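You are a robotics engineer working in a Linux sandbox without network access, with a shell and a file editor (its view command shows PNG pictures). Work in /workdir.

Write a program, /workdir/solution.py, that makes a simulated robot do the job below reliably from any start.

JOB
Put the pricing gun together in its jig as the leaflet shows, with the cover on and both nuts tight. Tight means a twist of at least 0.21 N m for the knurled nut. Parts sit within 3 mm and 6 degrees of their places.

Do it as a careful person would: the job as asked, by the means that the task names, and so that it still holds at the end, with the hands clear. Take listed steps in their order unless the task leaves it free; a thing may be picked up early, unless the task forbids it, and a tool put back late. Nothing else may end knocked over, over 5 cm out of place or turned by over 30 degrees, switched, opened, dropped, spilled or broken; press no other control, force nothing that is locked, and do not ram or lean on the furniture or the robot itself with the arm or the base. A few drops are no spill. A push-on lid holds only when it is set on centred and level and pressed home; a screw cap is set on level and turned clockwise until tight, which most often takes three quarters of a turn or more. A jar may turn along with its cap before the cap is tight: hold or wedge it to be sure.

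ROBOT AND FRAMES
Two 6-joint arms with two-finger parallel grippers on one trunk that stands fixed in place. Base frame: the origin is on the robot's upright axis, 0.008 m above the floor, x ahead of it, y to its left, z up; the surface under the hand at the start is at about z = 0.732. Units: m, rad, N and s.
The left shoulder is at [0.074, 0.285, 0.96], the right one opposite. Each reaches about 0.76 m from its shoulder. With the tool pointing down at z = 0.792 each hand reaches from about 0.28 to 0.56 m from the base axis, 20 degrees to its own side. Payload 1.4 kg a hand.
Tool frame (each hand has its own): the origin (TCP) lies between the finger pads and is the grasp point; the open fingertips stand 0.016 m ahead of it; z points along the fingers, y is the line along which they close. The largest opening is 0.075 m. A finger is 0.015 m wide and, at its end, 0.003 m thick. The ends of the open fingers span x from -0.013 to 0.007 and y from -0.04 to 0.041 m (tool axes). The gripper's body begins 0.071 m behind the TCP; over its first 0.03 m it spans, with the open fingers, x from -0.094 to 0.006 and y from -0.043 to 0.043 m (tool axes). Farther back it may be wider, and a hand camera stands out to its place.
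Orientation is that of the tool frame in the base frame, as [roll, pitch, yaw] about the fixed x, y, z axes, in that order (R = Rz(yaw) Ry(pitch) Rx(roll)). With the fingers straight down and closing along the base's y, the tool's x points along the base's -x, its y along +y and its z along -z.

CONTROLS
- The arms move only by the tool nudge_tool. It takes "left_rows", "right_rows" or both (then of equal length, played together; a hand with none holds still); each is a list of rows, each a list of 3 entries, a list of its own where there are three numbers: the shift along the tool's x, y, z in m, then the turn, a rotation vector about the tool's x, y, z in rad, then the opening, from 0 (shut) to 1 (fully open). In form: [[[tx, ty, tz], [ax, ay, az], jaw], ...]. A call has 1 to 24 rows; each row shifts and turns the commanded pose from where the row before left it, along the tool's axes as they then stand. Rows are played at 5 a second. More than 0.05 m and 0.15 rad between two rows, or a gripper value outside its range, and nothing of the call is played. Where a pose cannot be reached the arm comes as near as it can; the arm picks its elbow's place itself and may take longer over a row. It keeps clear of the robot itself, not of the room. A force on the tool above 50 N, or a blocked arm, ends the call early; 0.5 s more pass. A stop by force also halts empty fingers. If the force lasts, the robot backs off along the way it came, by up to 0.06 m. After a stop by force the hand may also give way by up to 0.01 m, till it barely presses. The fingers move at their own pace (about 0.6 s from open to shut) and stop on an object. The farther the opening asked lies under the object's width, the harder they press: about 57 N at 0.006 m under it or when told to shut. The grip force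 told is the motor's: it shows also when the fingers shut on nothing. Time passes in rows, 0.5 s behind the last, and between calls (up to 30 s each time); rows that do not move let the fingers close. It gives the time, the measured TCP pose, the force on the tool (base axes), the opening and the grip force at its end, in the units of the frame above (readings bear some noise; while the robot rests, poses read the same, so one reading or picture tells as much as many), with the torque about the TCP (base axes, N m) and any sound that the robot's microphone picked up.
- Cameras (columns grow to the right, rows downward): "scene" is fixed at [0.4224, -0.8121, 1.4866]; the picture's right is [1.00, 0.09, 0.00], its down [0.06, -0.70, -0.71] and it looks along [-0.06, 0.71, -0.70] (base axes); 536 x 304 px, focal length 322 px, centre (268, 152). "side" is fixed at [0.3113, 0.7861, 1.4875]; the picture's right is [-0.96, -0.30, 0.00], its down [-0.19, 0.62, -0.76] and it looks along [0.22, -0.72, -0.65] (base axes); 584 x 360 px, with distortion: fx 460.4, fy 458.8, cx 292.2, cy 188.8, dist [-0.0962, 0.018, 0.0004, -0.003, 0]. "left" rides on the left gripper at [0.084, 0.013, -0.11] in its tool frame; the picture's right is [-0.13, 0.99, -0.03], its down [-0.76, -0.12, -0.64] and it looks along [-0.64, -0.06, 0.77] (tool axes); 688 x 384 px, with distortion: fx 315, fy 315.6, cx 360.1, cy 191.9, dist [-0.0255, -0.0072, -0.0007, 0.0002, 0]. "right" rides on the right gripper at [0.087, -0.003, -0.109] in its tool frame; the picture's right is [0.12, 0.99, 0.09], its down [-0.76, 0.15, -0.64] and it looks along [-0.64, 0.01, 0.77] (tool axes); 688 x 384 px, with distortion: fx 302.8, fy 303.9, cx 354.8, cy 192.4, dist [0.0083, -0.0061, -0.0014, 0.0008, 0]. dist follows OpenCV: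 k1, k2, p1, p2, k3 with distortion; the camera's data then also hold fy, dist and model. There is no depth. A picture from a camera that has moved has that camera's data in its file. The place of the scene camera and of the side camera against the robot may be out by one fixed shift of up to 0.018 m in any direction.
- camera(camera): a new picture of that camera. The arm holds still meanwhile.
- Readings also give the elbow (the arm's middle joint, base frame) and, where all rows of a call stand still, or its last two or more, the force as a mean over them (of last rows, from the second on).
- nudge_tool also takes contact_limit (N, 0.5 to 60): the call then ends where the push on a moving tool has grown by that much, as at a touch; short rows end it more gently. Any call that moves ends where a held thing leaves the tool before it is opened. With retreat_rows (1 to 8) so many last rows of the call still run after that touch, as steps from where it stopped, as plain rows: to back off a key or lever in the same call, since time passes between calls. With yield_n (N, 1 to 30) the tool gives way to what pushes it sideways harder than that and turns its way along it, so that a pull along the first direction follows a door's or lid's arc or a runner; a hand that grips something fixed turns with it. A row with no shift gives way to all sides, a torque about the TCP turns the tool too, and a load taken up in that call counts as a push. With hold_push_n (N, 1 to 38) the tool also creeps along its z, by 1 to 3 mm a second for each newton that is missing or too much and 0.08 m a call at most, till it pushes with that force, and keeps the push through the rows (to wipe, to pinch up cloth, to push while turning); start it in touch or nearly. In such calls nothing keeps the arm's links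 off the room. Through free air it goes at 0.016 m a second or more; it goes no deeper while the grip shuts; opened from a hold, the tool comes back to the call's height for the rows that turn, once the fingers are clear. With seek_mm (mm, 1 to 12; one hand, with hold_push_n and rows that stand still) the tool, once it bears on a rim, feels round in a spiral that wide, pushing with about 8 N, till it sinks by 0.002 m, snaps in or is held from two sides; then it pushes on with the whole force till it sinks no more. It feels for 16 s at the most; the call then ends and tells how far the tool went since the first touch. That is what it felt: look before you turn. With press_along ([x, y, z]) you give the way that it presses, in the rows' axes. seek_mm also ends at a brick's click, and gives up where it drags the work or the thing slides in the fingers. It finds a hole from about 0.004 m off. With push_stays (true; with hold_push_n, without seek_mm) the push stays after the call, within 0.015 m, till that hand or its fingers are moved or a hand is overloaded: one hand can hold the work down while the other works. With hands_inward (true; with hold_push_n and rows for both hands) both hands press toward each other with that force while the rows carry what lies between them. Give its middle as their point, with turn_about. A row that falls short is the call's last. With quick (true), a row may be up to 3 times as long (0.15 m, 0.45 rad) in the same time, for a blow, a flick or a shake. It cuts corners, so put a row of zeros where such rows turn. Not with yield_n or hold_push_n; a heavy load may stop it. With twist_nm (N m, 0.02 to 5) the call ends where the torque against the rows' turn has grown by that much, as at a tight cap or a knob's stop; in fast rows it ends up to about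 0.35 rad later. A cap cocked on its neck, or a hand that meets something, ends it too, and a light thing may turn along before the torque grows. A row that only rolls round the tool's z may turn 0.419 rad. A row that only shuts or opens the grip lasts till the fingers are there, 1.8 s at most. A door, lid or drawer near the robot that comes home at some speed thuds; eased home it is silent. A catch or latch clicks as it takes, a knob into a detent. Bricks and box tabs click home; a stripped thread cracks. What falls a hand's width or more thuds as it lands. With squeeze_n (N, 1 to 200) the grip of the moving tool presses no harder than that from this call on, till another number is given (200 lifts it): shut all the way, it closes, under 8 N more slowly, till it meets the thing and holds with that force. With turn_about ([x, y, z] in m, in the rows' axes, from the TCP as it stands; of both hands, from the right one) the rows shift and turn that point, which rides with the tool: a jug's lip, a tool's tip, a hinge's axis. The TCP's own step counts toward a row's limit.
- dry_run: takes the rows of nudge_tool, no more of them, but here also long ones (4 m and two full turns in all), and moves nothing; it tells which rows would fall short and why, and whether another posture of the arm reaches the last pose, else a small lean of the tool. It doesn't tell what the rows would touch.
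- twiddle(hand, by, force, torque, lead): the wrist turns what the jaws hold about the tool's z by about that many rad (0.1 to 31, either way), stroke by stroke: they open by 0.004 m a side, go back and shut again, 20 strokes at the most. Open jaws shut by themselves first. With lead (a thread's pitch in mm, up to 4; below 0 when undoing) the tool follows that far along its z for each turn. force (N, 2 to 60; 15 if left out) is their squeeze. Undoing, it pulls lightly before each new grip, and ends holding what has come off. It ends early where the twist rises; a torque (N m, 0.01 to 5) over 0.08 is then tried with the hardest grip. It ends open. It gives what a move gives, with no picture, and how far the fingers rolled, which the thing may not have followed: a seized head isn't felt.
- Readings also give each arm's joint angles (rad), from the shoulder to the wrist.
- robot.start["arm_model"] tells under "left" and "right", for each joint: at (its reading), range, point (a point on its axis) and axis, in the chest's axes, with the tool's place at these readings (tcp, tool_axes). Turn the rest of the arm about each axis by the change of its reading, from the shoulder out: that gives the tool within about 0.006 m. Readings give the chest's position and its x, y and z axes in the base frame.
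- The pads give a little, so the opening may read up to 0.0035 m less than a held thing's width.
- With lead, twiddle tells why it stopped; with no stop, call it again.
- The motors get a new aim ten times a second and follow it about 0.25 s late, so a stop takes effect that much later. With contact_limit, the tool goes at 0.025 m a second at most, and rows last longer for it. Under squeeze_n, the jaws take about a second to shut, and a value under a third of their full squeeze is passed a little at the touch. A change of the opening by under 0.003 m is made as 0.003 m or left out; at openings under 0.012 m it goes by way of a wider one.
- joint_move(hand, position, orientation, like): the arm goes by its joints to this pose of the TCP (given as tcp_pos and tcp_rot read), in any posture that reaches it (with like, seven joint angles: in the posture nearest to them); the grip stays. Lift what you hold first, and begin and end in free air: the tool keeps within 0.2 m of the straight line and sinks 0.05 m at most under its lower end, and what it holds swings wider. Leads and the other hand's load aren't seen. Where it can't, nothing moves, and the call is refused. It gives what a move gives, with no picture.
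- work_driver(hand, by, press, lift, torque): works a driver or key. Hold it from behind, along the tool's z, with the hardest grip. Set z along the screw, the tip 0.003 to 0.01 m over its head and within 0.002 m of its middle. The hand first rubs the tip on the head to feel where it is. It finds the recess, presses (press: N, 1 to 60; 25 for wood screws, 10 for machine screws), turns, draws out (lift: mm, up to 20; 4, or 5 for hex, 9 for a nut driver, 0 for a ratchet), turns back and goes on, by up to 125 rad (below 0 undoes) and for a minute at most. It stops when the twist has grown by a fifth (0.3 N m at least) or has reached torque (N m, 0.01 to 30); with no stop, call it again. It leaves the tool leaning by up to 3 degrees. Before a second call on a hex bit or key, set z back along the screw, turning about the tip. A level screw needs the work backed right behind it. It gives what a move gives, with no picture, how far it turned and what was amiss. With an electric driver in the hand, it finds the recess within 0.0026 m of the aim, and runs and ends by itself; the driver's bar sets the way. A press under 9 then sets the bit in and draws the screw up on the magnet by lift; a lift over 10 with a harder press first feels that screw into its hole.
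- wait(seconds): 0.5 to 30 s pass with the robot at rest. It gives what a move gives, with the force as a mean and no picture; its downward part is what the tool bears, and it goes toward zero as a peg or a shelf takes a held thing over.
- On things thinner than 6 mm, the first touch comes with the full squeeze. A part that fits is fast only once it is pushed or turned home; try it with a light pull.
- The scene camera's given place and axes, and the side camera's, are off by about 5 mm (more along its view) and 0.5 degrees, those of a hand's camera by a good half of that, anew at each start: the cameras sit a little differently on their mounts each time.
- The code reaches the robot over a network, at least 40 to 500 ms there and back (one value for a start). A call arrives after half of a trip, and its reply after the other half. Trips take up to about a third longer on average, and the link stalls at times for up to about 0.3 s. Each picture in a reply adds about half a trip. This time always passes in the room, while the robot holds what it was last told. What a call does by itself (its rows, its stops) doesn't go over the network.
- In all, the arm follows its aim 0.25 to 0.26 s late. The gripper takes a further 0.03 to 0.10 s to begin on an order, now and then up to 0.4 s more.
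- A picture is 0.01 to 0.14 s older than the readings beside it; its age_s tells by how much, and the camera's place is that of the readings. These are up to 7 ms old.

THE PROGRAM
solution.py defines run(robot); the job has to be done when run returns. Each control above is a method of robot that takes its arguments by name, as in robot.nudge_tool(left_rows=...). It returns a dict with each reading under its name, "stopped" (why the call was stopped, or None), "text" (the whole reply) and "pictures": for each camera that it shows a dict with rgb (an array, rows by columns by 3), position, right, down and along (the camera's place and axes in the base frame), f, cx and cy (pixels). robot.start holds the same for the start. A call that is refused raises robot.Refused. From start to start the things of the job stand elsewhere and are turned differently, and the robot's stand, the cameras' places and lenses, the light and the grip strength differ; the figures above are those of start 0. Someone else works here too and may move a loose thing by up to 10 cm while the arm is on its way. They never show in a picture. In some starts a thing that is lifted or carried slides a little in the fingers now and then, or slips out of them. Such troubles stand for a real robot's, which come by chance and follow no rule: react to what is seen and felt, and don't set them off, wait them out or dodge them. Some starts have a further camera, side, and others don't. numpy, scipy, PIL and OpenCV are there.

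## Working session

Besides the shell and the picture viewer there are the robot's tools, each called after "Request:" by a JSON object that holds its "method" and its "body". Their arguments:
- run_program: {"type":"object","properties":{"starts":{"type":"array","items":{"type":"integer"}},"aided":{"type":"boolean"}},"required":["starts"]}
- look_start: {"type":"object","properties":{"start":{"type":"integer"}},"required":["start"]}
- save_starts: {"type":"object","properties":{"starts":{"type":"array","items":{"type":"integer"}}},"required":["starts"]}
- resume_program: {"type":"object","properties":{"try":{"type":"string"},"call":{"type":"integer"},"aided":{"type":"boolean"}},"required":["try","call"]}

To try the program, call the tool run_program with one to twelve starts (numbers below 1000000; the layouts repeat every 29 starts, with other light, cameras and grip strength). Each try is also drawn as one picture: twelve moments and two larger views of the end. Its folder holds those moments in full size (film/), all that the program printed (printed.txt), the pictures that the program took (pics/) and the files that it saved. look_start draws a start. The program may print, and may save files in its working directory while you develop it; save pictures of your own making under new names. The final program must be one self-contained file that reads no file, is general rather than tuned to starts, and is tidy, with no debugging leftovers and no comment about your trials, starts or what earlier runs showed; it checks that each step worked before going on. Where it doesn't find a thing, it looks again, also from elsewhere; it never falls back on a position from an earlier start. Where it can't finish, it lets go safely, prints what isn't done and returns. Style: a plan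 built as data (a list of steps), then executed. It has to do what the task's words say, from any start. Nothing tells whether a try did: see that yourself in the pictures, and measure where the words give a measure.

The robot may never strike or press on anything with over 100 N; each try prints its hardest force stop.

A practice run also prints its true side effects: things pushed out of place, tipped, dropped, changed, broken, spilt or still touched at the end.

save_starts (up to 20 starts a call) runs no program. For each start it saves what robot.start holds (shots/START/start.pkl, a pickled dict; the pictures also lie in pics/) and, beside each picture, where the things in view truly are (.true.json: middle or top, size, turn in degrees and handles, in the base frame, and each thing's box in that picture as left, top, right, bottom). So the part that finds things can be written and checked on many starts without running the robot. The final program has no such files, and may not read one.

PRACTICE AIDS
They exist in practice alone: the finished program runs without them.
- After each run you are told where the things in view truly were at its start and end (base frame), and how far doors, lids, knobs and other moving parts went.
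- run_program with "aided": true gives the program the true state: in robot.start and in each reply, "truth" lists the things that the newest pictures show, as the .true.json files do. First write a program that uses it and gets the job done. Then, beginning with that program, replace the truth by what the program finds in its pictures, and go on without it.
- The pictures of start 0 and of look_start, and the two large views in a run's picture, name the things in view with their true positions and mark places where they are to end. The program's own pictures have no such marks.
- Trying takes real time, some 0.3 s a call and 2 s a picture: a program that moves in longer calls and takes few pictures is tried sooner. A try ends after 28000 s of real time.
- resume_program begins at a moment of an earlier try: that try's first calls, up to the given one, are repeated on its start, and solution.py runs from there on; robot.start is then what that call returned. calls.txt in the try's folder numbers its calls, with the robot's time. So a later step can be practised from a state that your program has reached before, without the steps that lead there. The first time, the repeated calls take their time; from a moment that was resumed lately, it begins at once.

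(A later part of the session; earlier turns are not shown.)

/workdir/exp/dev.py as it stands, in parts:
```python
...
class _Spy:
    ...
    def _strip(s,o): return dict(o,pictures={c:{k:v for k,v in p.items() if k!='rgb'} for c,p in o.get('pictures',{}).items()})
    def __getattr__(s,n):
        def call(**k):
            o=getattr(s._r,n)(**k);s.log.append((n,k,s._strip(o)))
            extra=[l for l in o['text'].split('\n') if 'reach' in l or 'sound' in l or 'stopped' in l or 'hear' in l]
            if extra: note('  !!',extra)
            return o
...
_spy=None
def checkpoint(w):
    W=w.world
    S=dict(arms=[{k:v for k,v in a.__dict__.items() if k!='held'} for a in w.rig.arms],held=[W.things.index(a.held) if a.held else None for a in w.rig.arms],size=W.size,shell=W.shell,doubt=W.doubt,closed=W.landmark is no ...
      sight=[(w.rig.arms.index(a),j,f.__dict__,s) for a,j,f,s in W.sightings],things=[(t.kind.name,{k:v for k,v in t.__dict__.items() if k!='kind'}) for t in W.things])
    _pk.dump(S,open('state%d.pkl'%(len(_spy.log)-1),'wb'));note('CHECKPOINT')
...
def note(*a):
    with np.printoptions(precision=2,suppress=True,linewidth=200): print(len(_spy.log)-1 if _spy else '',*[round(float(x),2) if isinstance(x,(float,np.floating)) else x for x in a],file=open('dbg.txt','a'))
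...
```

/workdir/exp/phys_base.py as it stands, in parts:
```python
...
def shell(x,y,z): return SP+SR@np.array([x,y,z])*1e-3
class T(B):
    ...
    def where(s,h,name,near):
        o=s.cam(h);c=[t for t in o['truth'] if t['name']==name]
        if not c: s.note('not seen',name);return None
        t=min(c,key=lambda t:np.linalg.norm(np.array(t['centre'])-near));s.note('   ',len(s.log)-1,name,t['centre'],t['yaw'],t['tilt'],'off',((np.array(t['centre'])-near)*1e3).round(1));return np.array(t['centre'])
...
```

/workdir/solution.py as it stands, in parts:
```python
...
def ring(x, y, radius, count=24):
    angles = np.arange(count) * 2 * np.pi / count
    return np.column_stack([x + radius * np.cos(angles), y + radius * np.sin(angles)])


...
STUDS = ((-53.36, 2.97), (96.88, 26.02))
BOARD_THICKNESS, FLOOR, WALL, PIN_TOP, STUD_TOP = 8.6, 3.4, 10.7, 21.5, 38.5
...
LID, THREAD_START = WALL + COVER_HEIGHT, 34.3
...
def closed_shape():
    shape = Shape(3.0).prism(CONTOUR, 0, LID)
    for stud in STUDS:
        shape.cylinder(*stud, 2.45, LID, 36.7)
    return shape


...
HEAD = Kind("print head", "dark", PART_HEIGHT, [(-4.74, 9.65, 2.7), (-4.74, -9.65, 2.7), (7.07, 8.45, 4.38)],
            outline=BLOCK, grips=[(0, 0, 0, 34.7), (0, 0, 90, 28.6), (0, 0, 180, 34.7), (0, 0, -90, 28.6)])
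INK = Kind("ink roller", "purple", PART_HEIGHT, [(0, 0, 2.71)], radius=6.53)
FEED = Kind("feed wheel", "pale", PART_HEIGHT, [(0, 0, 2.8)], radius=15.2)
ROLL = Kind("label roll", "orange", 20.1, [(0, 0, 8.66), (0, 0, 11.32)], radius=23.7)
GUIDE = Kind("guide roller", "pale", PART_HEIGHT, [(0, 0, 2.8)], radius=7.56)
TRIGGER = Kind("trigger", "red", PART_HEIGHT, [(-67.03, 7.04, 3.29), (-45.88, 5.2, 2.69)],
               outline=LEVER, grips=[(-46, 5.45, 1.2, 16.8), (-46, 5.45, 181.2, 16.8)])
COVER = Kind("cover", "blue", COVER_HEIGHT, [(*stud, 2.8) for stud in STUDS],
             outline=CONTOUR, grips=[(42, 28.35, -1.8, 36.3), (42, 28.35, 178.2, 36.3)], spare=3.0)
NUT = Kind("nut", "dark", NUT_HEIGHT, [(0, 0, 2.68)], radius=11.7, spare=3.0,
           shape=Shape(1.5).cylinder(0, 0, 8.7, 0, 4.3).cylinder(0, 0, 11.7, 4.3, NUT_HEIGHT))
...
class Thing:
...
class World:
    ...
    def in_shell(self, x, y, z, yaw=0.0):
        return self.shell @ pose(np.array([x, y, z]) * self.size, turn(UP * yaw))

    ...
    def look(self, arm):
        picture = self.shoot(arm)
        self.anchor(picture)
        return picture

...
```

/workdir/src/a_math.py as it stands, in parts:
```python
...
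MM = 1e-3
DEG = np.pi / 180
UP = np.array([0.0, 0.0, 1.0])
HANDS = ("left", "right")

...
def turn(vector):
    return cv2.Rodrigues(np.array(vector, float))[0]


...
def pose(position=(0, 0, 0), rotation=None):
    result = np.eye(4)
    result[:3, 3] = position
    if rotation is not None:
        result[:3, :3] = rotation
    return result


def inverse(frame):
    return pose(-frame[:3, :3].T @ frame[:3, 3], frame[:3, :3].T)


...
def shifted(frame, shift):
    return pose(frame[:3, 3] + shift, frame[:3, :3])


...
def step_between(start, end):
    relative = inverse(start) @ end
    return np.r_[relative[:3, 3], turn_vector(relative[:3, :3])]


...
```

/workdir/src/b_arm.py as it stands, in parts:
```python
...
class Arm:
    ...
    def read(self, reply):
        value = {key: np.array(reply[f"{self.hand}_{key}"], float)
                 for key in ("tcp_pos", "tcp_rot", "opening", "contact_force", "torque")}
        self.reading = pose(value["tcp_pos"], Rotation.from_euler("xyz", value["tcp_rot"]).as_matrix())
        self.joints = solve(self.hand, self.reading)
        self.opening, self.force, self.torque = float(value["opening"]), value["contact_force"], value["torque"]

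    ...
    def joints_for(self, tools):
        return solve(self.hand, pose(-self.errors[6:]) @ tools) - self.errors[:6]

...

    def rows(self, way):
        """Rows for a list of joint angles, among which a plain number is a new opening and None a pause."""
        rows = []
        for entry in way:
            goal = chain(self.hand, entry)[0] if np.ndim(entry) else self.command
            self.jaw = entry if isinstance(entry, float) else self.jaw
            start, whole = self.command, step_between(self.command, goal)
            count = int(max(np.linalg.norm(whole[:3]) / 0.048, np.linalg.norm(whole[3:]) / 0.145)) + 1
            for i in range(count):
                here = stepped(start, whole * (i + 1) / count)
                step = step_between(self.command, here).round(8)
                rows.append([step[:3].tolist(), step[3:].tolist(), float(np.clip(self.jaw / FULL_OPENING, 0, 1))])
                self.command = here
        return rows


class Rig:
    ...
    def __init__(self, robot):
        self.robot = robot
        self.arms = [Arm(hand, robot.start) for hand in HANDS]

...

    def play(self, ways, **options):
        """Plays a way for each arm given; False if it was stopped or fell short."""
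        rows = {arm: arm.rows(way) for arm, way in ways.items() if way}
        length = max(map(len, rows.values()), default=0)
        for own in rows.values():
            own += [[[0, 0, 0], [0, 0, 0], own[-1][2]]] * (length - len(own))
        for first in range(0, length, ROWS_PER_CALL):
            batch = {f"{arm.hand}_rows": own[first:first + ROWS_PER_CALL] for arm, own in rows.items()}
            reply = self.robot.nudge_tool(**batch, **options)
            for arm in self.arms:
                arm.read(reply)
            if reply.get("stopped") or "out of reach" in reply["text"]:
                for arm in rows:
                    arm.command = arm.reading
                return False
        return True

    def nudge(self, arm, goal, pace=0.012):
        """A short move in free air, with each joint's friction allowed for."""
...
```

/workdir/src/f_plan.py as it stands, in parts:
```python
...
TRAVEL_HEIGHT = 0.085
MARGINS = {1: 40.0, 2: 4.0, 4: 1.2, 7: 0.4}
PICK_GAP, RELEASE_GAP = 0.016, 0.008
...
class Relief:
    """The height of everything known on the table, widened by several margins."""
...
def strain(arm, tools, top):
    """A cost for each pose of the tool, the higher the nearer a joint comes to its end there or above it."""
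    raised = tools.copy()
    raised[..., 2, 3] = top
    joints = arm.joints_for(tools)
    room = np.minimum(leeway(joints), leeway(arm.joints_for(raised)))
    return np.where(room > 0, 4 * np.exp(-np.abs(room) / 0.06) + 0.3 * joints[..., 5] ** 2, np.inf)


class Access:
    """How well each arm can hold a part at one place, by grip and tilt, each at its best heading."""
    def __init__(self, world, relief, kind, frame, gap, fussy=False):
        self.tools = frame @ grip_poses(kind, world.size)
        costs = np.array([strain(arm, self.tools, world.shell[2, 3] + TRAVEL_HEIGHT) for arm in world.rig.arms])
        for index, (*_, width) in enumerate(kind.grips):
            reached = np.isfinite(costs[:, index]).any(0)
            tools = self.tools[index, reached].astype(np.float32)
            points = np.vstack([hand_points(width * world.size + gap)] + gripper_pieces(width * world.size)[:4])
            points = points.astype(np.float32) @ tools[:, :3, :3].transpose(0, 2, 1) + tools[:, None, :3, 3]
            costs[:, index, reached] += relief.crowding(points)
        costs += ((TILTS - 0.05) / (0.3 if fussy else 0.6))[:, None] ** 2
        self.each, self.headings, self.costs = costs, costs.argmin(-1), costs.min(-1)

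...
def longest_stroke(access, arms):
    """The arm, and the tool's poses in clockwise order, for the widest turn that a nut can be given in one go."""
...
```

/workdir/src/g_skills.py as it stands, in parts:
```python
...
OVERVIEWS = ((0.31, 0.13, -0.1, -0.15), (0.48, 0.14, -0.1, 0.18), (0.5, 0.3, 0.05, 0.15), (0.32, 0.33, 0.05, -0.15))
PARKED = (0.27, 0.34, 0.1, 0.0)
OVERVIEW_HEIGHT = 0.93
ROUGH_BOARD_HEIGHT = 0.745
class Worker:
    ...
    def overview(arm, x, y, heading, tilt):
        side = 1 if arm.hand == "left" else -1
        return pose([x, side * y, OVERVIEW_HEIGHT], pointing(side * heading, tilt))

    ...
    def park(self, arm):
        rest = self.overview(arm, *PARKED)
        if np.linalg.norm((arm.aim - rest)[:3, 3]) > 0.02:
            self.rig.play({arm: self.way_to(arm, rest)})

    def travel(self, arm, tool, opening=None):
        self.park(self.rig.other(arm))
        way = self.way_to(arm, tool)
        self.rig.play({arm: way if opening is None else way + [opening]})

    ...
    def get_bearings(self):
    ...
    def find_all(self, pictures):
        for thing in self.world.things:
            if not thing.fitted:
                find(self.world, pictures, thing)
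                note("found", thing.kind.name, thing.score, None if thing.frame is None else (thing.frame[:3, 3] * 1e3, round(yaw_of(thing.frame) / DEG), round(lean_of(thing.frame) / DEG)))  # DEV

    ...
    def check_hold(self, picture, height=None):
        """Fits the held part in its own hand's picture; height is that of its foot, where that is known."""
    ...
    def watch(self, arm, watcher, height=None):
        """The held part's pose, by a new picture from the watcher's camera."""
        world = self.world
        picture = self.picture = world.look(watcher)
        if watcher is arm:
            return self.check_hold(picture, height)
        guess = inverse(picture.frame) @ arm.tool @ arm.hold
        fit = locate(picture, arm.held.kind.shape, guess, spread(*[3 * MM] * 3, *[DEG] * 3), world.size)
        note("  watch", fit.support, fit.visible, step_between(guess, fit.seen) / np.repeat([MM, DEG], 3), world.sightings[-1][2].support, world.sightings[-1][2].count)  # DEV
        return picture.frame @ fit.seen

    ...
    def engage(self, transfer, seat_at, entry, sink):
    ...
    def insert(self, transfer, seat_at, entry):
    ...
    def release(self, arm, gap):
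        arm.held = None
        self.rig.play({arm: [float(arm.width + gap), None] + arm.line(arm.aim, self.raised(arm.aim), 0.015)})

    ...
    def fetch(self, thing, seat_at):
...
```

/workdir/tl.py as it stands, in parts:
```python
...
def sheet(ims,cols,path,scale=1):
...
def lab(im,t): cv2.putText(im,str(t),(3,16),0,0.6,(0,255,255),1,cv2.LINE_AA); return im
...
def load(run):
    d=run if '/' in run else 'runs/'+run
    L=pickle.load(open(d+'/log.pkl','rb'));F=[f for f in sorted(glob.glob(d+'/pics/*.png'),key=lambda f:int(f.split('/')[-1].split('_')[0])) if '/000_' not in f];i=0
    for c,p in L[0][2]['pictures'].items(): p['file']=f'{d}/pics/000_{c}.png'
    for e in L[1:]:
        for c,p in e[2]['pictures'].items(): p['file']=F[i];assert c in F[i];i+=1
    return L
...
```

```bash
cd /workdir && grep -A22 "plan nut" runs/013_start9/dbg.txt | sed 's/  */ /g' | cut -c1-150 | head -24; grep -A16 "plan cover" runs/013_start9/dbg.txt | sed 's/  */ /g' | cut -c1-150; grep "stroke\|rest\|step\|!!" runs/013_start9/dbg.txt | tail -42 | sed 's/  */ /g' | cut -c1-170
```

```text
163 plan nut left 24.94 2.49 False
166 sight nut 0.79 [ 5.58 -3.76 0.68 -0.23 0. -0. ] False
167 !! ['left hand out of reach, approached as far as the arm can: row 6 (row 6: the arm would meet the other arm; short by 0.009 m and 0.0 rad)']
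168 sight nut 0.66 [-1.39 -2.12 -0.39 -4.57 1.18 -0.17] False
173 at grip [ 3.85 -3.12 3.61] [ 1.8 -2.9 3.1]
174 shut 20.3 22.61
175 hold 0.59 0.62 [-1.57 -0.44 0.48 -0.11 1.84 -0.03]
177 hold 0.6 0.65 [ 2.74 -0.46 -3.05 -0.03 -1.22 -0.04]
177 hover [ 4.06 -4.81 -15.28] [-0.43 -2.61 0.2 ] True [ 0.1 -1.04 1.23]
179 hold 0.64 0.66 [ 2.85 -0.28 -3.14 -0.05 -0.75 -0. ]
179 hover [-0.7 -2.6 -2.8] [ 0.19 -0.01 -0.1 ] True [-0.41 -1.76 0.93]
181 hold 0.65 0.66 [ 2.78 -0.25 -2.99 -0.1 -0.75 0.03]
181 hover [ 2.35 -0.27 4.02] [ 0.2 -0.6 -0.1] True [-0.85 -1.48 0.79]
183 hold 0.67 0.64 [ 0.14 -0.76 -0.16 -0.13 1.04 0. ]
183 hover [-2.21 2.12 4.29] [-0.03 -2.2 0.01] True [0.54 0.07 1.25]
185 hold 0.65 0.67 [ 2.96 -0.3 -3.08 -0.07 -1.01 -0.01]
185 TRY nut 0 depth 3.37 off [ -1.92 0.78 0.68 -0.31 -3.17 130.59] lag [ 2.04 -0.7 -0.2 ] [ 2. -1.7 2.6]
185 CHECKPOINT
186 stroke left 23 -0.0
193 stroke 0 True 12.7 [-0.1 -0.01 0.01] [-1.1 -0.8 -1.5] [-1.01 1.79 0.1 0.15 -0.24 -0.37]
198 stroke 1 True 3.3 [-0.12 0.06 0.04] [ 2.1 -0.4 1.2] [ 0.88 0.15 0.39 0.39 -0.13 -0.6 ]
203 stroke 2 True 3.3 [-0.13 -0.01 0.07] [-2.4 1. 2.2] [ 2.22 0.21 0.68 0.27 0.1 -0.94]
208 stroke 3 True 3.3 [-0.11 -0.03 0.08] [ 1.2 -1. 1.2] [ 1.52 0.07 0.48 0.33 0.04 -1. ]
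--
145 plan cover left 10.04 0.97 False
147 sight cover 1.0 [-0.24 0.27 -3.2 -0.3 0.02 0.42] True
149 sight cover 1.0 [ 0.1 -0.26 0.05 0.05 -0.06 0.09] True
151 at grip [-0.18 0.68 -0.7 ] [-0.5 0.8 1.1]
152 shut 34.3 35.09
153 hold 1.0 0.44 [ 1.06 0.03 -0.97 0.07 -0.06 0.02]
156 watch 0.9 0.28 [-2.05 1.17 -1.61 -0. 0.21 0.34] 0.88 307.53
156 hover [ -1.87 -1.8 -35.75] [-0.43 0.18 0.11] True [-3.34 0.47 -1.66]
158 watch 0.88 0.31 [-1.56 0.76 -0.99 0.01 0.08 0.25] 0.84 130.27
158 hover [1.12 0.26 1.58] [-0.13 0.25 -0.21] True [-2.88 0.86 -2.33]
160 watch 0.64 0.29 [-0.81 -0.49 -0.18 0.06 -0.62 0.12] 0.73 56.2
160 TRY cover 0 depth 10.17 off [ 0.19 -2.39 2.68 -0.32 -0.31 -0.17] lag [ 0.63 -0.17 0.28] [-3.1 2.9 0. ]
162 watch 0.79 0.3 [ 0.29 -1.08 0.95 -0.36 -0.98 0.01] 0.78 67.62
162 home [ 2.28 -1.61 2.27 -0.57 -1.02 -0.37] lag [ 1.92 -1.07 6.47] [ 1.3 -1.1 2.1]
163 CHECKPOINT
163 plan nut left 24.94 2.49 False
166 sight nut 0.79 [ 5.58 -3.76 0.68 -0.23 0. -0. ] False
620 rest [ 0. -0.01 -0.02] [-1.9 -1.9 -0.3] [ -5.15 -35.86 -13.29 0.28 0.26 0.15]
621 rest [ 0.01 -0.03 0.01] [-2.2 -0.8 0.4] [ -5.15 -35.86 -13.29 0.28 0.26 0.15]
622 rest [ 0.01 -0.03 -0.05] [-2.1 -0.9 0. ] [ -5.15 -35.86 -13.29 0.28 0.26 0.15]
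626 step 0.02 True [ 0.01 -0.09 0.06] [-10.9 -6.8 0. ] turned 0.02 lag 0.11
627 step 0.04 True [-0.01 -0.01 0.02] [ 1.4 -0.2 0.3] turned 0.03 lag -0.23
628 step 0.06 True [0.02 0.01 0. ] [-1. -0.9 0.4] turned 0.05 lag -0.4
629 step 0.08 True [0.01 0.02 0.04] [ 1.3 -0.6 0.9] turned 0.07 lag -0.23
630 step 0.1 True [0.02 0. 0.03] [2.3 2.2 0.9] turned 0.09 lag -0.3
631 step 0.12 True [0.02 0.01 0.04] [-2. -1.8 0. ] turned 0.11 lag -0.24
632 step 0.14 True [ 0.03 -0.03 0.04] [-2.6 -2. 0.2] turned 0.13 lag -0.3
633 step 0.16 True [ 0.01 -0.01 0.04] [-0.5 -0.2 0.3] turned 0.15 lag -0.36
634 step 0.18 True [0.05 0.01 0.04] [ 1.3 0.3 -0.2] turned 0.17 lag -0.36
635 step 0.2 True [0.02 0.01 0.02] [ 2.2 1.3 -0.4] turned 0.19 lag -0.25
636 step 0.22 True [0.02 0.01 0.02] [3. 1.5 0.3] turned 0.21 lag -0.2
637 step 0.24 True [ 0.02 -0.04 0. ] [-1. -1.6 -0.5] turned 0.23 lag -0.42
638 step 0.26 True [-0.03 0.02 0.04] [1.5 1.3 1.1] turned 0.24 lag -0.48
639 step 0.28 True [-0.03 0.04 0.06] [2.7 1.9 0. ] turned 0.26 lag -0.54
640 step 0.3 True [-0.01 0. 0. ] [-2.3 -1.3 -1.7] turned 0.28 lag -0.49
641 step 0.32 True [0.02 0.01 0.01] [ 1.4 0.8 -0.2] turned 0.31 lag -0.21
642 step 0.34 True [0. 0.03 0.02] [ 1.7 1.7 -0.2] turned 0.33 lag -0.22
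643 step 0.36 True [0.06 0.01 0.04] [2.7 2.1 1. ] turned 0.35 lag -0.22
644 step 0.38 True [0.03 0.01 0.02] [-0.4 0.2 -1. ] turned 0.36 lag -0.39
645 step 0.4 True [ 0.06 -0.02 -0.01] [-2.7 -1.9 0. ] turned 0.38 lag -0.45
646 step 0.42 True [0.01 0.02 0.05] [1.7 1.1 0.6] turned 0.4 lag -0.39
647 step 0.44 True [0. 0.01 0.06] [2.1 0.9 0.9] turned 0.42 lag -0.34
648 step 0.46 True [0.03 0.05 0.01] [-0.3 -0.1 0.1] turned 0.44 lag -0.4
649 step 0.48 True [0.08 0. 0.05] [2.6 0.5 0.9] turned 0.46 lag -0.4
650 step 0.5 True [-0.01 0.02 0.02] [ 5.4 3.3 -0.4] turned 0.48 lag -0.29
651 step 0.52 True [0.01 0.04 0.02] [2.5 2.9 0.2] turned 0.5 lag -0.35
652 step 0.54 True [0. 0.04 0.04] [ 2.1 0.6 -0.1] turned 0.52 lag -0.36
653 step 0.56 True [-0.03 0.03 0.05] [ 1. 0.8 -1. ] turned 0.54 lag -0.42
654 step 0.58 True [0. 0.02 0.02] [ 1.7 1.9 -0.4] turned 0.56 lag -0.47
655 step 0.6 True [ 0.02 0. -0.01] [0. 0.6 0. ] turned 0.58 lag -0.42
656 step 0.62 True [ 0.03 -0.02 0.03] [-1.6 -0.8 -1.6] turned 0.6 lag -0.37
657 step 0.64 True [ 0.01 0.01 -0.02] [-1.3 -0.9 -0.3] turned 0.62 lag -0.43
658 step 0.66 True [0.01 0.02 0.01] [ 1.8 2.4 -0.3] turned 0.64 lag -0.37
659 step 0.68 True [ 0.01 -0.02 0.06] [-0.6 -0.4 0. ] turned 0.66 lag -0.38
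660 step 0.7 True [ 0.02 -0.01 0. ] [-1.1 0. -0.6] turned 0.68 lag -0.44
661 step 0.72 True [0.02 0.01 0.05] [ 1. 0. -0.7] turned 0.7 lag -0.38
662 step 0.74 True [0.02 0. 0.04] [-1.6 -2.1 -1.3] turned 0.72 lag -0.33
663 step 0.76 True [ 0.02 -0.01 0.02] [-3.7 -1.5 0.3] turned 0.74 lag -0.28
664 step 0.78 True [ 0.02 -0.01 0.04] [0.7 0.1 0.2] turned 0.76 lag -0.39
```

```bash
cd /workdir && tail -qn1 runs/01[23]_start*/dbg.txt; for s in 1 10 5 9; do ls -l --time-style=+%H:%M runs/013_start$s | awk '{printf "%s@%s ", $7,$6} END{print ""}'; done; grep "stroke\|rest\|step\|!!" runs/013_start1/dbg.txt | sed 's/  */ /g' | cut -c1-150 | awk '/step/{n++; if(n%4!=1 && $4=="True") next} {print}' | head -80
```

```text
190 real s 433.78 cpu 80.78
172 real s 416.1 cpu 61.08
157 real s 343.51 cpu 57.51
560 real s 4549.52 cpu 43.98
490 real s 5314.85 cpu 39.1
274 real s 658.6 cpu 50.41
667 real s 7407.33 cpu 37.27
@ calls.txt@00:00 dbg.txt@05:36 film@05:37 film.png@00:00 log.pkl@05:36 pics@05:36 printed.txt@04:20 solution.py@04:20 state102.pkl@04:25 state123.pkl@04:26 state145.pkl@04:27 state163.pkl@04:27 state237.pkl@04:31 state256.pkl@04:32 state288.pkl@04:33 state310.pkl@04:40 state372.pkl@04:48 state516.pkl@05:35 state54.pkl@04:23 
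@ calls.txt@00:00 dbg.txt@05:49 film@05:49 film.png@00:00 log.pkl@05:49 pics@05:49 printed.txt@04:20 solution.py@04:20 state115.pkl@04:26 state133.pkl@04:27 state171.pkl@04:28 state188.pkl@04:30 state209.pkl@04:31 state354.pkl@05:31 state429.pkl@05:39 state446.pkl@05:44 state49.pkl@04:23 state70.pkl@04:24 state94.pkl@04:25 
@ calls.txt@00:00 dbg.txt@04:31 film@04:32 film.png@00:00 log.pkl@04:31 pics@04:31 printed.txt@04:31 solution.py@04:20 state108.pkl@04:25 state149.pkl@04:26 state170.pkl@04:27 state202.pkl@04:28 state47.pkl@04:22 state67.pkl@04:23 state86.pkl@04:24 
@ calls.txt@00:00 dbg.txt@06:24 film@06:24 film.png@00:00 log.pkl@06:24 pics@06:24 printed.txt@04:20 solution.py@04:20 state102.pkl@04:24 state129.pkl@04:25 state145.pkl@04:26 state163.pkl@04:27 state185.pkl@04:28 state419.pkl@06:00 state45.pkl@04:22 state479.pkl@06:02 state62.pkl@04:23 state623.pkl@06:23 state82.pkl@04:24 
289 stroke left 23 5.0
297 stroke 0 True 23.4 [-0.12 -0.15 0.09] [-5.4 2.7 1.7] [ 0.61 -0.17 -0.37 0.01 -0.07 -0.5 ]
302 stroke 1 True 23.0 [-0.21 -0.01 0.13] [ 4.9 -4.9 1.8] [-0.71 0.37 -0.8 -0.15 -0.47 -1.01]
306 !! ['stopped in row 15 (left hand): the torque grew by the amount asked; the commanded pose is now the measured one']
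306 stroke 2 False 23.2 [ 0.02 0.02 -0.07] [-0.2 -0.1 -1.2] [ -3.8 -4.22 -0.24 -8.89 0.32 -115.76]
307 rest [ 0.02 0.07 -0.02] [ 0.1 -0.4 -1.2] [-0.09 0.05 0.01 -0.06 0. -0. ]
308 rest [0.05 0.01 0.01] [ 0.3 -0.1 -0.9] [-0.09 0.05 0.01 -0.06 0. -0. ]
309 rest [0.01 0.04 0.01] [-0.3 0.9 -1.4] [-0.09 0.05 0.01 -0.06 0. -0. ]
313 step 0.02 True [0.03 0.14 0.06] [ 1.3 -0.4 1. ] turned 0.01 lag -0.25
317 step 0.1 True [-0.04 0.12 0.07] [-1.3 -0.4 -0.6] turned 0.09 lag -0.25
321 step 0.18 True [-0.09 0.06 0.02] [-1.6 -0.2 -0.3] turned 0.17 lag 0.19
325 step 0.26 True [0.2 0.25 0.03] [ 0.3 -0.7 -0.4] turned 0.25 lag -0.04
329 step 0.34 True [0.28 0.27 0.03] [ 0.7 -0.9 0.8] turned 0.33 lag -0.27
333 step 0.42 True [ 0.03 -0.01 0.06] [ 0.5 -0.2 1.3] turned 0.41 lag 0.13
337 step 0.5 True [ 0.11 -0.06 0.08] [-2.6 0.4 0.3] turned 0.49 lag -0.1
341 step 0.58 True [ 0.08 -0.02 0.02] [ 1. -2.2 0.1] turned 0.57 lag 0.12
345 step 0.66 True [-0.06 -0.11 0.06] [-3.1 0.8 -0.5] turned 0.66 lag 0.34
349 step 0.74 True [ 0.06 -0.02 0.08] [-1.7 0.2 -0.2] turned 0.73 lag -0.22
373 stroke right 17 5.0
379 stroke 0 True 23.0 [-0.04 0.13 0.17] [ 7.8 3.5 -0.1] [ 1.25 -0.95 0.47 -0.21 0.84 -1.28]
382 stroke 1 True 23.0 [-0.12 0.2 0.11] [6.3 2.7 1.2] [-0.72 -1.37 0.68 0.27 0.27 -0.91]
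385 stroke 2 True 23.0 [-0.02 -0.13 0.12] [-5.2 -2. 1. ] [-1.33 -1.12 1.25 0.48 0.48 -0.8 ]
388 stroke 3 True 23.0 [-0.07 0.17 0.11] [-5.1 -1. 1.4] [-0.03 -0.94 1.15 0.3 0.61 -1.02]
391 stroke 4 True 23.0 [0.07 0.04 0.15] [7.5 3.5 0.2] [-1.73 0.04 0.68 0.4 0.26 -0.8 ]
394 stroke 5 True 23.0 [-0.06 0.15 0.02] [-3.9 -1.3 0.9] [-0.54 -0.03 1.11 0.44 0.72 -0.79]
397 stroke 6 True 23.0 [-0.02 -0.16 0.13] [7.3 3.5 0.5] [-0.89 0.02 0.53 0.59 0.59 -1.03]
400 stroke 7 True 22.9 [-0.11 0.13 0.12] [6. 4.3 0. ] [-2.09 -0.05 1. 0.4 0.2 -0.8 ]
403 stroke 8 True 22.7 [ 0.12 -0.21 0.12] [-2. -0.7 1.7] [-2.2 -0.2 1.42 0.7 0.41 -0.92]
406 stroke 9 True 22.9 [ 0.11 -0.3 0.12] [1.4 0.6 0.6] [-4.74 0.26 1.22 0.56 0.21 -1.21]
409 stroke 10 True 23.4 [ 0.14 -0.16 0.17] [6.3 2.6 0.2] [-3.73 0.69 0.86 0.7 0.48 -1.15]
412 stroke 11 True 0.0 [-0.06 0.03 0.1 ] [6.9 2.5 0.8] [-6.04 14.24 1.18 -1.96 -0.13 0.44]
415 stroke 12 True 0.0 [-0.06 0. 0.05] [ 2.9 0.5 -0.8] [-10.67 12.18 1.69 -1.13 -0.77 0.52]
418 stroke 13 True 0.0 [ 0.02 -0.01 0.04] [5. 0.9 0.4] [-10.03 13.45 1.37 -1.51 -0.44 0.42]
421 stroke 14 True 0.0 [ 0. -0.06 0.06] [4. 1.1 0.2] [-9.14 13.13 1.4 -1.58 -0.44 0.31]
424 stroke 15 True 0.0 [-0.06 -0.05 0.05] [2.9 0.8 0.3] [-12.82 10.37 1.71 -0.38 -1.16 0.15]
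427 stroke 16 True 0.0 [-0.05 -0.06 0.1 ] [ 0.9 0.2 -0.1] [-11.58 11.45 2.14 -0.4 -0.81 0.28]
430 stroke 17 True 0.0 [-0.05 0.03 0.04] [-1.9 0.1 -1.1] [-13.18 9.96 2.14 -0.27 -1.04 -0.13]
433 stroke 18 True 0.0 [-0.06 -0.06 0.06] [3.5 1.4 1.5] [-13.68 9.34 2.07 -0.14 -1.06 0.04]
436 stroke 19 True 0.0 [-0.04 -0.03 0.08] [2.6 0.5 1.6] [-15.06 7.29 2.24 0.63 -1.29 -0.15]
439 stroke 20 True 0.0 [ 0.01 -0.04 0.1 ] [-7.1 -3.9 0.3] [-12.04 11.02 2.58 -0.01 -0.72 -0.01]
442 stroke 21 True 0.0 [-0.01 -0.02 0.11] [6. 1.6 0.4] [-11.99 11.46 1.68 -0.12 -0.65 -0.12]
445 stroke 22 True 0.0 [-0.06 0. 0.11] [4.5 1.5 1.2] [-15.34 7.22 2.27 0.82 -1.13 -0.09]
448 stroke 23 True 0.0 [-0.05 -0.01 0.1 ] [-6.3 -1.9 0.2] [-13.11 11.29 2.38 0.07 -0.55 -0.01]
451 stroke 24 True 0.0 [-0.05 0.05 0.05] [ 0. -1. 1.5] [-14.65 9.83 2.27 0.68 -0.83 -0.03]
454 stroke 25 True 0.0 [-0.07 0.07 0.09] [7.7 3.5 1.2] [-16.25 8.24 2.08 1.08 -0.8 -0.21]
457 stroke 26 True 0.0 [-0.04 -0.02 0.09] [-4.1 -2.3 1.4] [-14.5 10.35 2.68 0.47 -0.58 -0.13]
460 stroke 27 True 0.0 [-0.09 -0.01 0.11] [4.3 1.5 0.7] [-15.13 9.4 2.32 0.8 -0.6 -0.37]
463 stroke 28 True 0.0 [-0.08 0.04 0.06] [5.8 1.7 1.3] [-14.88 11.6 2.33 0.6 -0.47 -0.13]
466 stroke 29 True 0.0 [-0.02 0.08 0.08] [7.7 2.3 1.4] [-15.75 11.82 2.22 0.73 -0.36 -0.02]
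469 stroke 30 True 0.0 [-0.01 0.04 0.03] [2.1 1.6 0.9] [-14.11 11.26 2.27 0.48 -0.4 -0.13]
472 stroke 31 True 0.0 [-0.05 -0.05 0.09] [ 0. -0.2 1. ] [-14.48 12.89 2.74 0.63 -0.06 -0.24]
475 stroke 32 True 0.0 [-0.05 -0.04 0.08] [-4.3 -2.4 1.6] [-14.71 12.04 2.62 1.05 -0.33 -0.54]
478 stroke 33 True 0.0 [ 0.08 -0.01 0.07] [-8.2 -3.1 -0.2] [-14.65 12.85 2.94 0.72 -0.18 -0.47]
481 stroke 34 True 0.0 [-0.05 -0.02 0.06] [ 4.4 1.1 -0.7] [-15.66 16.8 7.27 0.22 -0.37 0.05]
484 stroke 35 True 0.0 [-0.01 -0.04 0.06] [ 4.3 0.7 -0.6] [-15.37 16.33 7.94 0.37 -0.32 -0.41]
487 stroke 36 True 0.0 [ 0.06 -0.04 0.06] [-7. -3. 0.3] [-15.11 16.17 8.6 0.49 -0.51 -0.02]
490 stroke 37 True 0.0 [0.01 0.05 0.06] [ 7.9 2.7 -0.9] [-16.51 17.5 8.44 0.5 -0.45 -0.02]
493 stroke 38 True 0.0 [ 0.04 -0.01 0.06] [-7.3 -2.2 0.6] [-16.34 17.09 9.42 0.56 -0.4 -0.02]
496 stroke 39 True 0.0 [-0.02 -0.06 0.05] [-4.3 -0.7 -0.2] [-16.32 19.4 7.85 0.33 -0.32 -0.24]
499 stroke 40 True 0.0 [-0.01 -0.01 0.06] [ 5.6 2.2 -1.1] [-16.59 18.91 8.37 0.34 -0.26 -0.12]
502 stroke 41 True 0.0 [-0.02 0. 0.05] [ 3.1 1.3 -0.4] [-17.18 18.79 8.12 0.5 -0.27 -0.36]
505 stroke 42 True 0.0 [0.04 0. 0.09] [-7.2 -3.4 -0.5] [-17.39 18.42 8.53 0.5 -0.39 -0.13]
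508 stroke 43 True 0.0 [0. 0.01 0.07] [-0.9 0.2 -0.1] [-17.36 21.16 9.37 0.35 -0.14 -0.24]
511 stroke 44 True 0.0 [0.06 0.03 0.04] [ 7.9 4.8 -1. ] [-18.6 21.78 7.17 0.24 -0.24 -0.01]
513 rest [ 0.05 -0.01 -0.03] [1.9 0.9 0.3] [ 1.82 -33.55 0.62 0.97 -1.04 0.28]
514 rest [ 0.07 -0.01 0. ] [2.5 1.7 1. ] [ 1.82 -33.55 0.62 0.97 -1.04 0.28]
515 rest [0.05 0. 0. ] [1.4 1.4 0.6] [ 1.82 -33.55 0.62 0.97 -1.04 0.28]
520 step 0.04 True [-0.01 0.01 0.02] [0.5 1.2 0.7] turned 0.03 lag -0.02
524 step 0.12 True [0.01 0.02 0.04] [0.2 0. 0.4] turned 0.11 lag -0.21
528 step 0.2 True [0.01 0.04 0.03] [0.2 0. 0.2] turned 0.19 lag -0.22
532 step 0.28 True [0.05 0.01 0.05] [-2.2 -1.1 -0.1] turned 0.27 lag -0.41
536 step 0.36 True [0.04 0.02 0.04] [-1.5 -0.5 -0.9] turned 0.35 lag -0.31
540 step 0.44 True [0. 0.01 0.05] [-1.6 -0.5 -0.1] turned 0.43 lag -0.22
544 step 0.52 True [0.02 0.01 0.02] [-1.9 -0.6 -0.2] turned 0.51 lag -0.29
548 step 0.6 True [ 0.02 -0.03 0.06] [-2.3 -1.8 0.1] turned 0.59 lag -0.13
552 step 0.68 True [0.02 0. 0.06] [ 0.1 0.6 -0.2] turned 0.67 lag -0.31
556 step 0.76 True [0.01 0.01 0.02] [-1.3 -1.4 0.2] turned 0.74 lag -0.5
```

```bash
cd /workdir && export OMP_NUM_THREADS=1 OPENBLAS_NUM_THREADS=1 && sed -n '378,386p' runs/013_start1/calls.txt | cut -c1-200; nproc; ls runs/013_start1/film; python3 -c "
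from lib import *
L=load('013_start1')
for k in range(400,413): e=L[k];print(k,len(e[1].get('right_rows',[])),e[2]['time'],e[2]['right_opening'],e[2]['right_finger_force'],e[2]['right_tcp_pos'],e[2]['right_tcp_rot'],e[2]['right_contact_force'])
print(L[409][2]['text'][:400]);print(L[409][1]['right_rows'][:3])
ims=[]
for run,ks in (('013_start1',[372,374,517]),('013_start5',[212,218,220,234]),('013_start10',[209,211])):
    L=load(run)
    for k in ks:
        while L[k][0]!='camera': k+=1
        ims.append(lab(cv2.imread(list(L[k][2]['pictures'].values())[0]['file'])[:330,100:620],k))
sheet(ims,3,'v/a.png')"
```

```text
378 575.8 s nudge_tool
379 584.3 s nudge_tool
380 589.3 s nudge_tool
381 591.0 s nudge_tool
382 598.9 s nudge_tool
383 603.9 s nudge_tool
384 605.6 s nudge_tool
385 613.9 s nudge_tool
386 619.0 s nudge_tool
1
00_0s.png
01_36s.png
02_97s.png
03_139s.png
04_195s.png
05_272s.png
06_426s.png
07_591s.png
08_739s.png
09_868s.png
10_1073s.png
11_1237s.png
400 19 682.5 0.0227 20.6 [0.4637, -0.0793, 0.7996] [3.128, 0.054, 1.876] [6.0, 4.3, 0.0]
401 20 687.5 0.0358 0.4 [0.4771, -0.0757, 0.7985] [-3.117, 0.15, -1.766] [3.3, 2.2, 0.8]
402 1 689.5 0.0227 20.8 [0.4717, -0.0774, 0.7987] [-3.136, 0.14, -1.763] [7.2, 5.5, 1.1]
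403 19 695.1 0.0227 21.3 [0.4636, -0.0795, 0.7992] [3.133, 0.05, 1.878] [-2.0, -0.7, 1.7]
404 20 700.1 0.0358 0.1 [0.4774, -0.0723, 0.7984] [-3.122, 0.159, -1.754] [-5.8, -1.7, 0.0]
405 1 701.9 0.0229 27.4 [0.4717, -0.0764, 0.7979] [-3.135, 0.138, -1.759] [-5.4, -0.9, 1.2]
406 19 708.6 0.0227 26.7 [0.4646, -0.0819, 0.7996] [3.131, 0.054, 1.883] [1.4, 0.6, 0.6]
407 20 713.6 0.0358 0.0 [0.4772, -0.0734, 0.7987] [-3.122, 0.155, -1.754] [-1.7, -0.4, 0.4]
408 1 715.2 0.0234 20.2 [0.4717, -0.0766, 0.7985] [-3.136, 0.136, -1.756] [0.9, 2.6, 2.2]
409 19 721.1 0.0232 27.2 [0.4648, -0.0808, 0.7999] [3.133, 0.049, 1.882] [6.3, 2.6, 0.2]
410 20 726.2 0.0352 0.1 [0.4867, -0.0674, 0.8008] [-3.091, 0.185, -1.754] [8.5, 8.8, 0.6]
411 1 728.6 0.0 8.2 [0.4823, -0.0664, 0.7997] [-3.101, 0.187, -1.744] [0.6, 2.3, 0.9]
412 19 733.6 0.0 7.8 [0.4785, -0.0802, 0.7999] [3.086, 0.063, 1.855] [6.9, 2.5, 0.8]
time: 721.1
left_tcp_pos: [0.2714, 0.3444, 0.9286]
left_tcp_rot: [3.096, -0.002, -3.009]
left_contact_force: [1.8, 0.1, 0.7]
left_torque: [0.0, 0.01, 0.01]
left_opening: 0.035
left_finger_force: 0.1
left_joint angles: [-0.166, -0.024, 0.0, 2.056, 1.11, 1.616, -0.033]
left_elbow: [0.0741, 0.302, 1.2239]
right_tcp_pos: [0.4648, -0.0808, 0.7999]
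right_tcp_rot: [3.133, 0.049, 1.882]
right_contact_forc
[[[0.00053556, 0.00014806, -8.315e-05], [0.01240549, 0.00106291, 0.13925303], 0.0], [[0.00052803, 0.00013812, -9.635e-05], [0.01243539, 0.0010263, 0.13928258], 0.0], [[0.00051768, 0.00013045, -0.00010825], [0.01245437, 0.00098374, 0.13931531], 0.0]]
```

View /workdir/v/a.png

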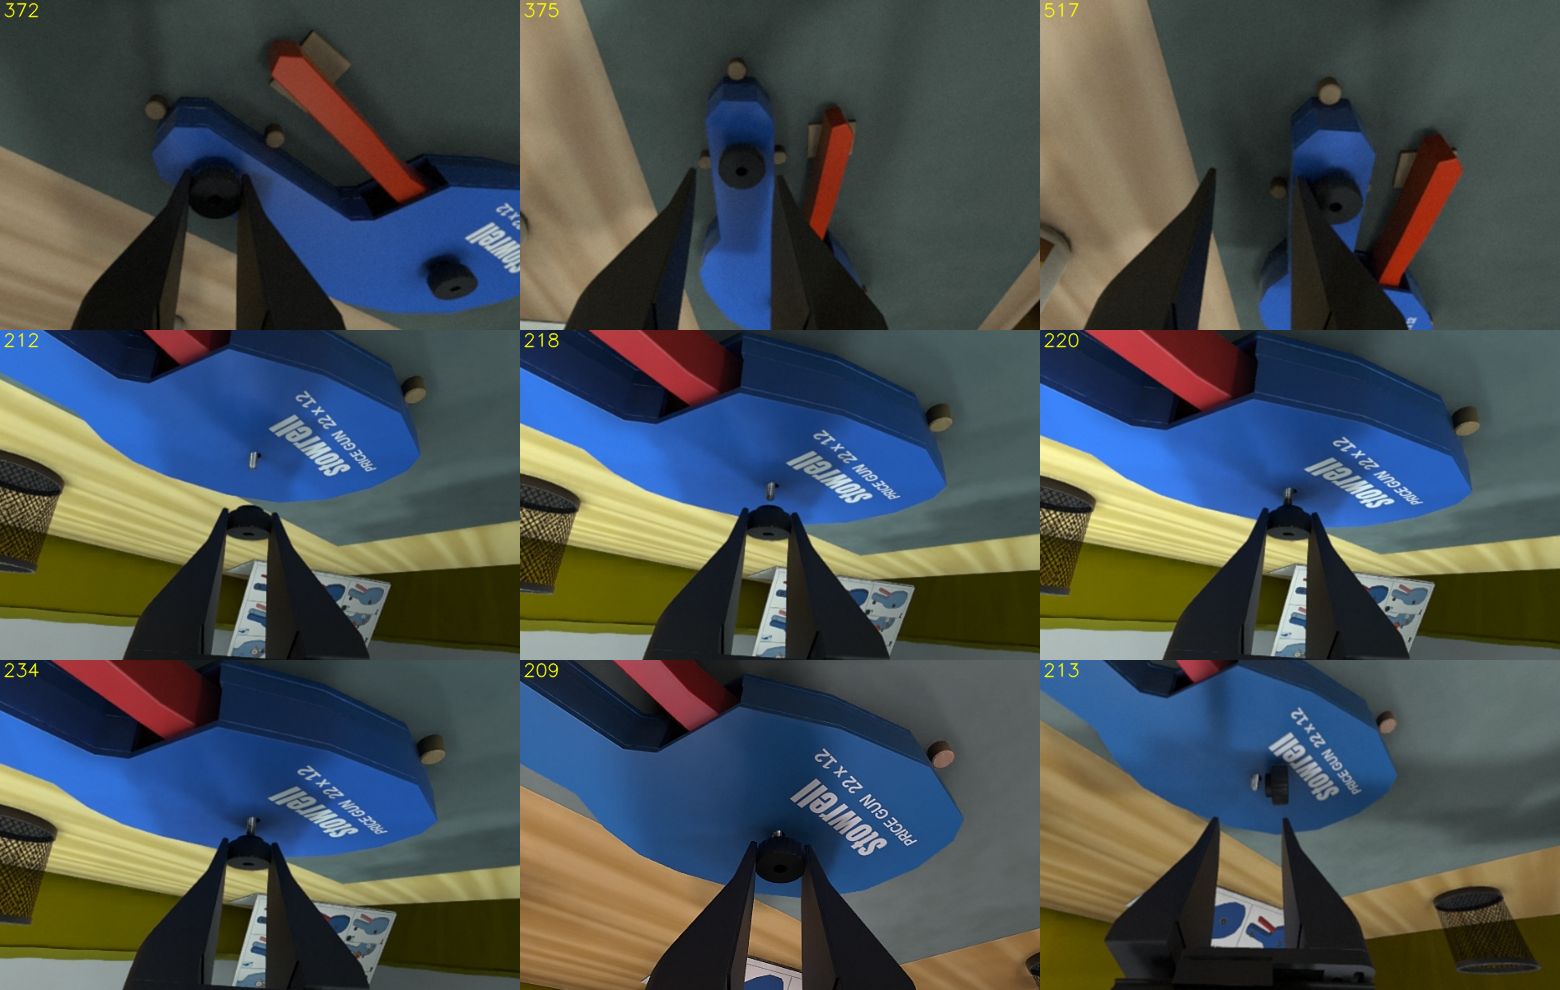

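```bash
cd /workdir && export OMP_NUM_THREADS=1 OPENBLAS_NUM_THREADS=1
python3 - <<'E'
s=open('src/b_arm.py').read()
s=s.replace("def rows(self, way):","def rows(self, way, stretch):").replace("np.linalg.norm(whole[3:]) / 0.145)) + 1","np.linalg.norm(whole[3:]) / 0.145) / stretch) + 1")
s=s.replace("def play(self, ways, **options):","def play(self, ways, quick=False):").replace("arm.rows(way) for","arm.rows(way, 3 if quick else 1) for").replace("(**batch, **options)","(**batch, quick=quick)")
open('src/b_arm.py','w').write(s)
s=open('src/f_plan.py').read()
s=s.replace('''    return np.where(room > 0, 4''','''    body = tools[..., :2, 3] - 0.04 * tools[..., :2, 0]
    apart = np.hypot((body[..., 0] - 0.35).clip(0), (body[..., 1] * SIDES[arm.hand] + PARKED[1]).clip(0))
    return np.where((room > 0) & (apart > 0.16), 4''')
s=s.replace("MARGINS = {","PARKED = (0.27, 0.34, 0.1, 0.0)\nMARGINS = {")
s=s.replace("(0.3 if fussy else 0.6)","(0.6 if not fussy else 0.18 if kind is NUT else 0.24)")
open('src/f_plan.py','w').write(s)
s=open('src/a_math.py').read()
s=s.replace('HANDS = ("left", "right")','SIDES = {"left": 1, "right": -1}')
open('src/a_math.py','w').write(s)
s=open('src/b_arm.py').read()
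s=s.replace("in HANDS]","in SIDES]")
open('src/b_arm.py','w').write(s)
s=open('src/g_skills.py').read()
s=s.replace("PARKED = (0.27, 0.34, 0.1, 0.0)\n","").replace('side = 1 if arm.hand == "left" else -1','side = SIDES[arm.hand]')
s=s.replace('''            if watcher is arm:
                part = self.check_hold(self.picture, top)
                note(" contact off", (part - world.in_shell(*seat_at))[:2, 3] * 1e3)  # DEV
                arm.hold = arm.seen_hold
''','''            centre = shifted(arm.aim, [*(seat - part)[:2, 3], 0])
            rig.play({arm: [arm.joints_for(shifted(centre, [x, y, 0])) for x, y in [*ring(0, 0, 0.005, 8), (0.005, 0), (0, 0)]]})
            part = self.watch(arm, watcher)
            depth = world.in_shell(0, 0, entry)[2, 3] - part[2, 3]
            note(" WIG", thing.kind.name, attempt, "depth", depth * 1e3, "off", step_between(world.in_shell(*seat_at), part) / np.repeat([MM, DEG], 3), "lag", (arm.tool - arm.aim)[:3, 3] * 1e3, arm.force)  # DEV
            if depth > sink:
                return part
''')
open('src/g_skills.py','w').write(s)
s=open('exp/dev.py').read()
s=s.replace("o=getattr(s._r,n)(**k);s.log.append((n,k,s._strip(o)))","t=_tm.time();o=getattr(s._r,n)(**k);s.log.append((n,k,dict(s._strip(o),real=_tm.time()-t)))")
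s=s.replace("if 'reach' in l or 'sound' in l or 'stopped' in l or 'hear' in l]","if n!='camera' and not l.startswith(('time','left_','right_','chest'))]")
open('exp/dev.py','w').write(s)
E
cat > exp/s4.py <<'E'
def nut_test(w,th,stud):
    W=w.world;rig=w.rig
    tr=w.fetch(th,(*stud,THREAD_START));arm=tr.arm
    w.engage(tr,(*stud,THREAD_START),STUD_TOP,0.0037)
    w.release(arm,PICK_GAP);th.frame=W.in_shell(*stud,THREAD_START);th.fitted=True
    arm,tools=longest_stroke(Access(W,Relief(W,th),NUT,W.in_shell(*stud,LID),0.016),rig.arms)
    note('stroke',arm.hand,len(tools),np.arcsin(-tools[0][2,0])/DEG)
    wide=float(23.4*W.size+0.016);firm=float(23.4*W.size-0.0025)
    w.travel(arm,tools[0],wide);W.look(arm);rig.nudge(arm,tools[0]);checkpoint(w)
    S=W.in_shell(*stud,LID);span=(len(tools)-1)*10*DEG
    at=lambda a:arm.joints_for(S@pose(rotation=turn(UP*-a))@inverse(S)@tools[0])
    arc=lambda a,b,p:[at(x) for x in np.linspace(a,b,int(abs(b-a)/p)+2)[1:]]
    def say(*a): note(*a,'t',_spy.log[-1][2]['time'],'open',arm.opening*1e3,_spy.log[-1][2][arm.hand+'_finger_force'],arm.torque,arm.force,step_between(arm.aim,arm.tool)/np.repeat([MM,DEG],3))
    now=0
    for n in range(int(62/span)):
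        ok=rig.play({arm:[wide]+arc(now,0,0.42)+[None]},quick=True);say('back',ok)
        ok=rig.play({arm:[firm]+arc(0,span,0.25)+[None,None]},quick=True);say('stroke',n,ok)
        now=span if ok else min(np.linspace(0,span,60),key=lambda a:abs(at(a)-arm.joints).max())
        if n%4==3: W.look(arm)
        if arm.torque[2]>0.22 or not ok or arm.opening<0.018: break
    for _ in range(2): rig.play({arm:[None,None]});say('rest')
    rig.play({arm:[wide]+arc(now,span/2,0.14)});checkpoint(w);W.look(arm)
    rig.play({arm:[0.0]});t0=arm.tool;a=span/2
    for d,cnt in ((-0.02,6),(0.02,16)):
      for _ in range(cnt):
        a+=d;ok=rig.play({arm:[at(a),None,None]});say('step',a-span/2,ok,'turned',step_between(t0,arm.tool)[5]/DEG)
    arm.width=0.0234;w.release(arm,0.012);th.frame=W.in_shell(*stud,LID);W.look(arm)
def run(robot):
    w=Worker(robot);P=w.get_bearings();W=w.world
    W.things=[Thing(k) for k in (COVER,TRIGGER,ROLL,HEAD,FEED,INK,GUIDE,NUT,NUT)]
    w.find_all(P[:8])
    try:
        th=W.things[0];w.insert(w.fetch(th,(0,0,WALL)),(0,0,WALL),24.0)
        W.landmark=closed_shape();th.enclosed=True;checkpoint(w)
        nut_test(w,W.things[-2],STUDS[1 if W.shell[1,3]<0.04 else 0])
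    except Trouble as e: print(e)
    for a in w.rig.arms: w.park(a)
E
cat src/*.py exp/s4.py exp/dev.py > solution.py
```

```text
(no output)
```

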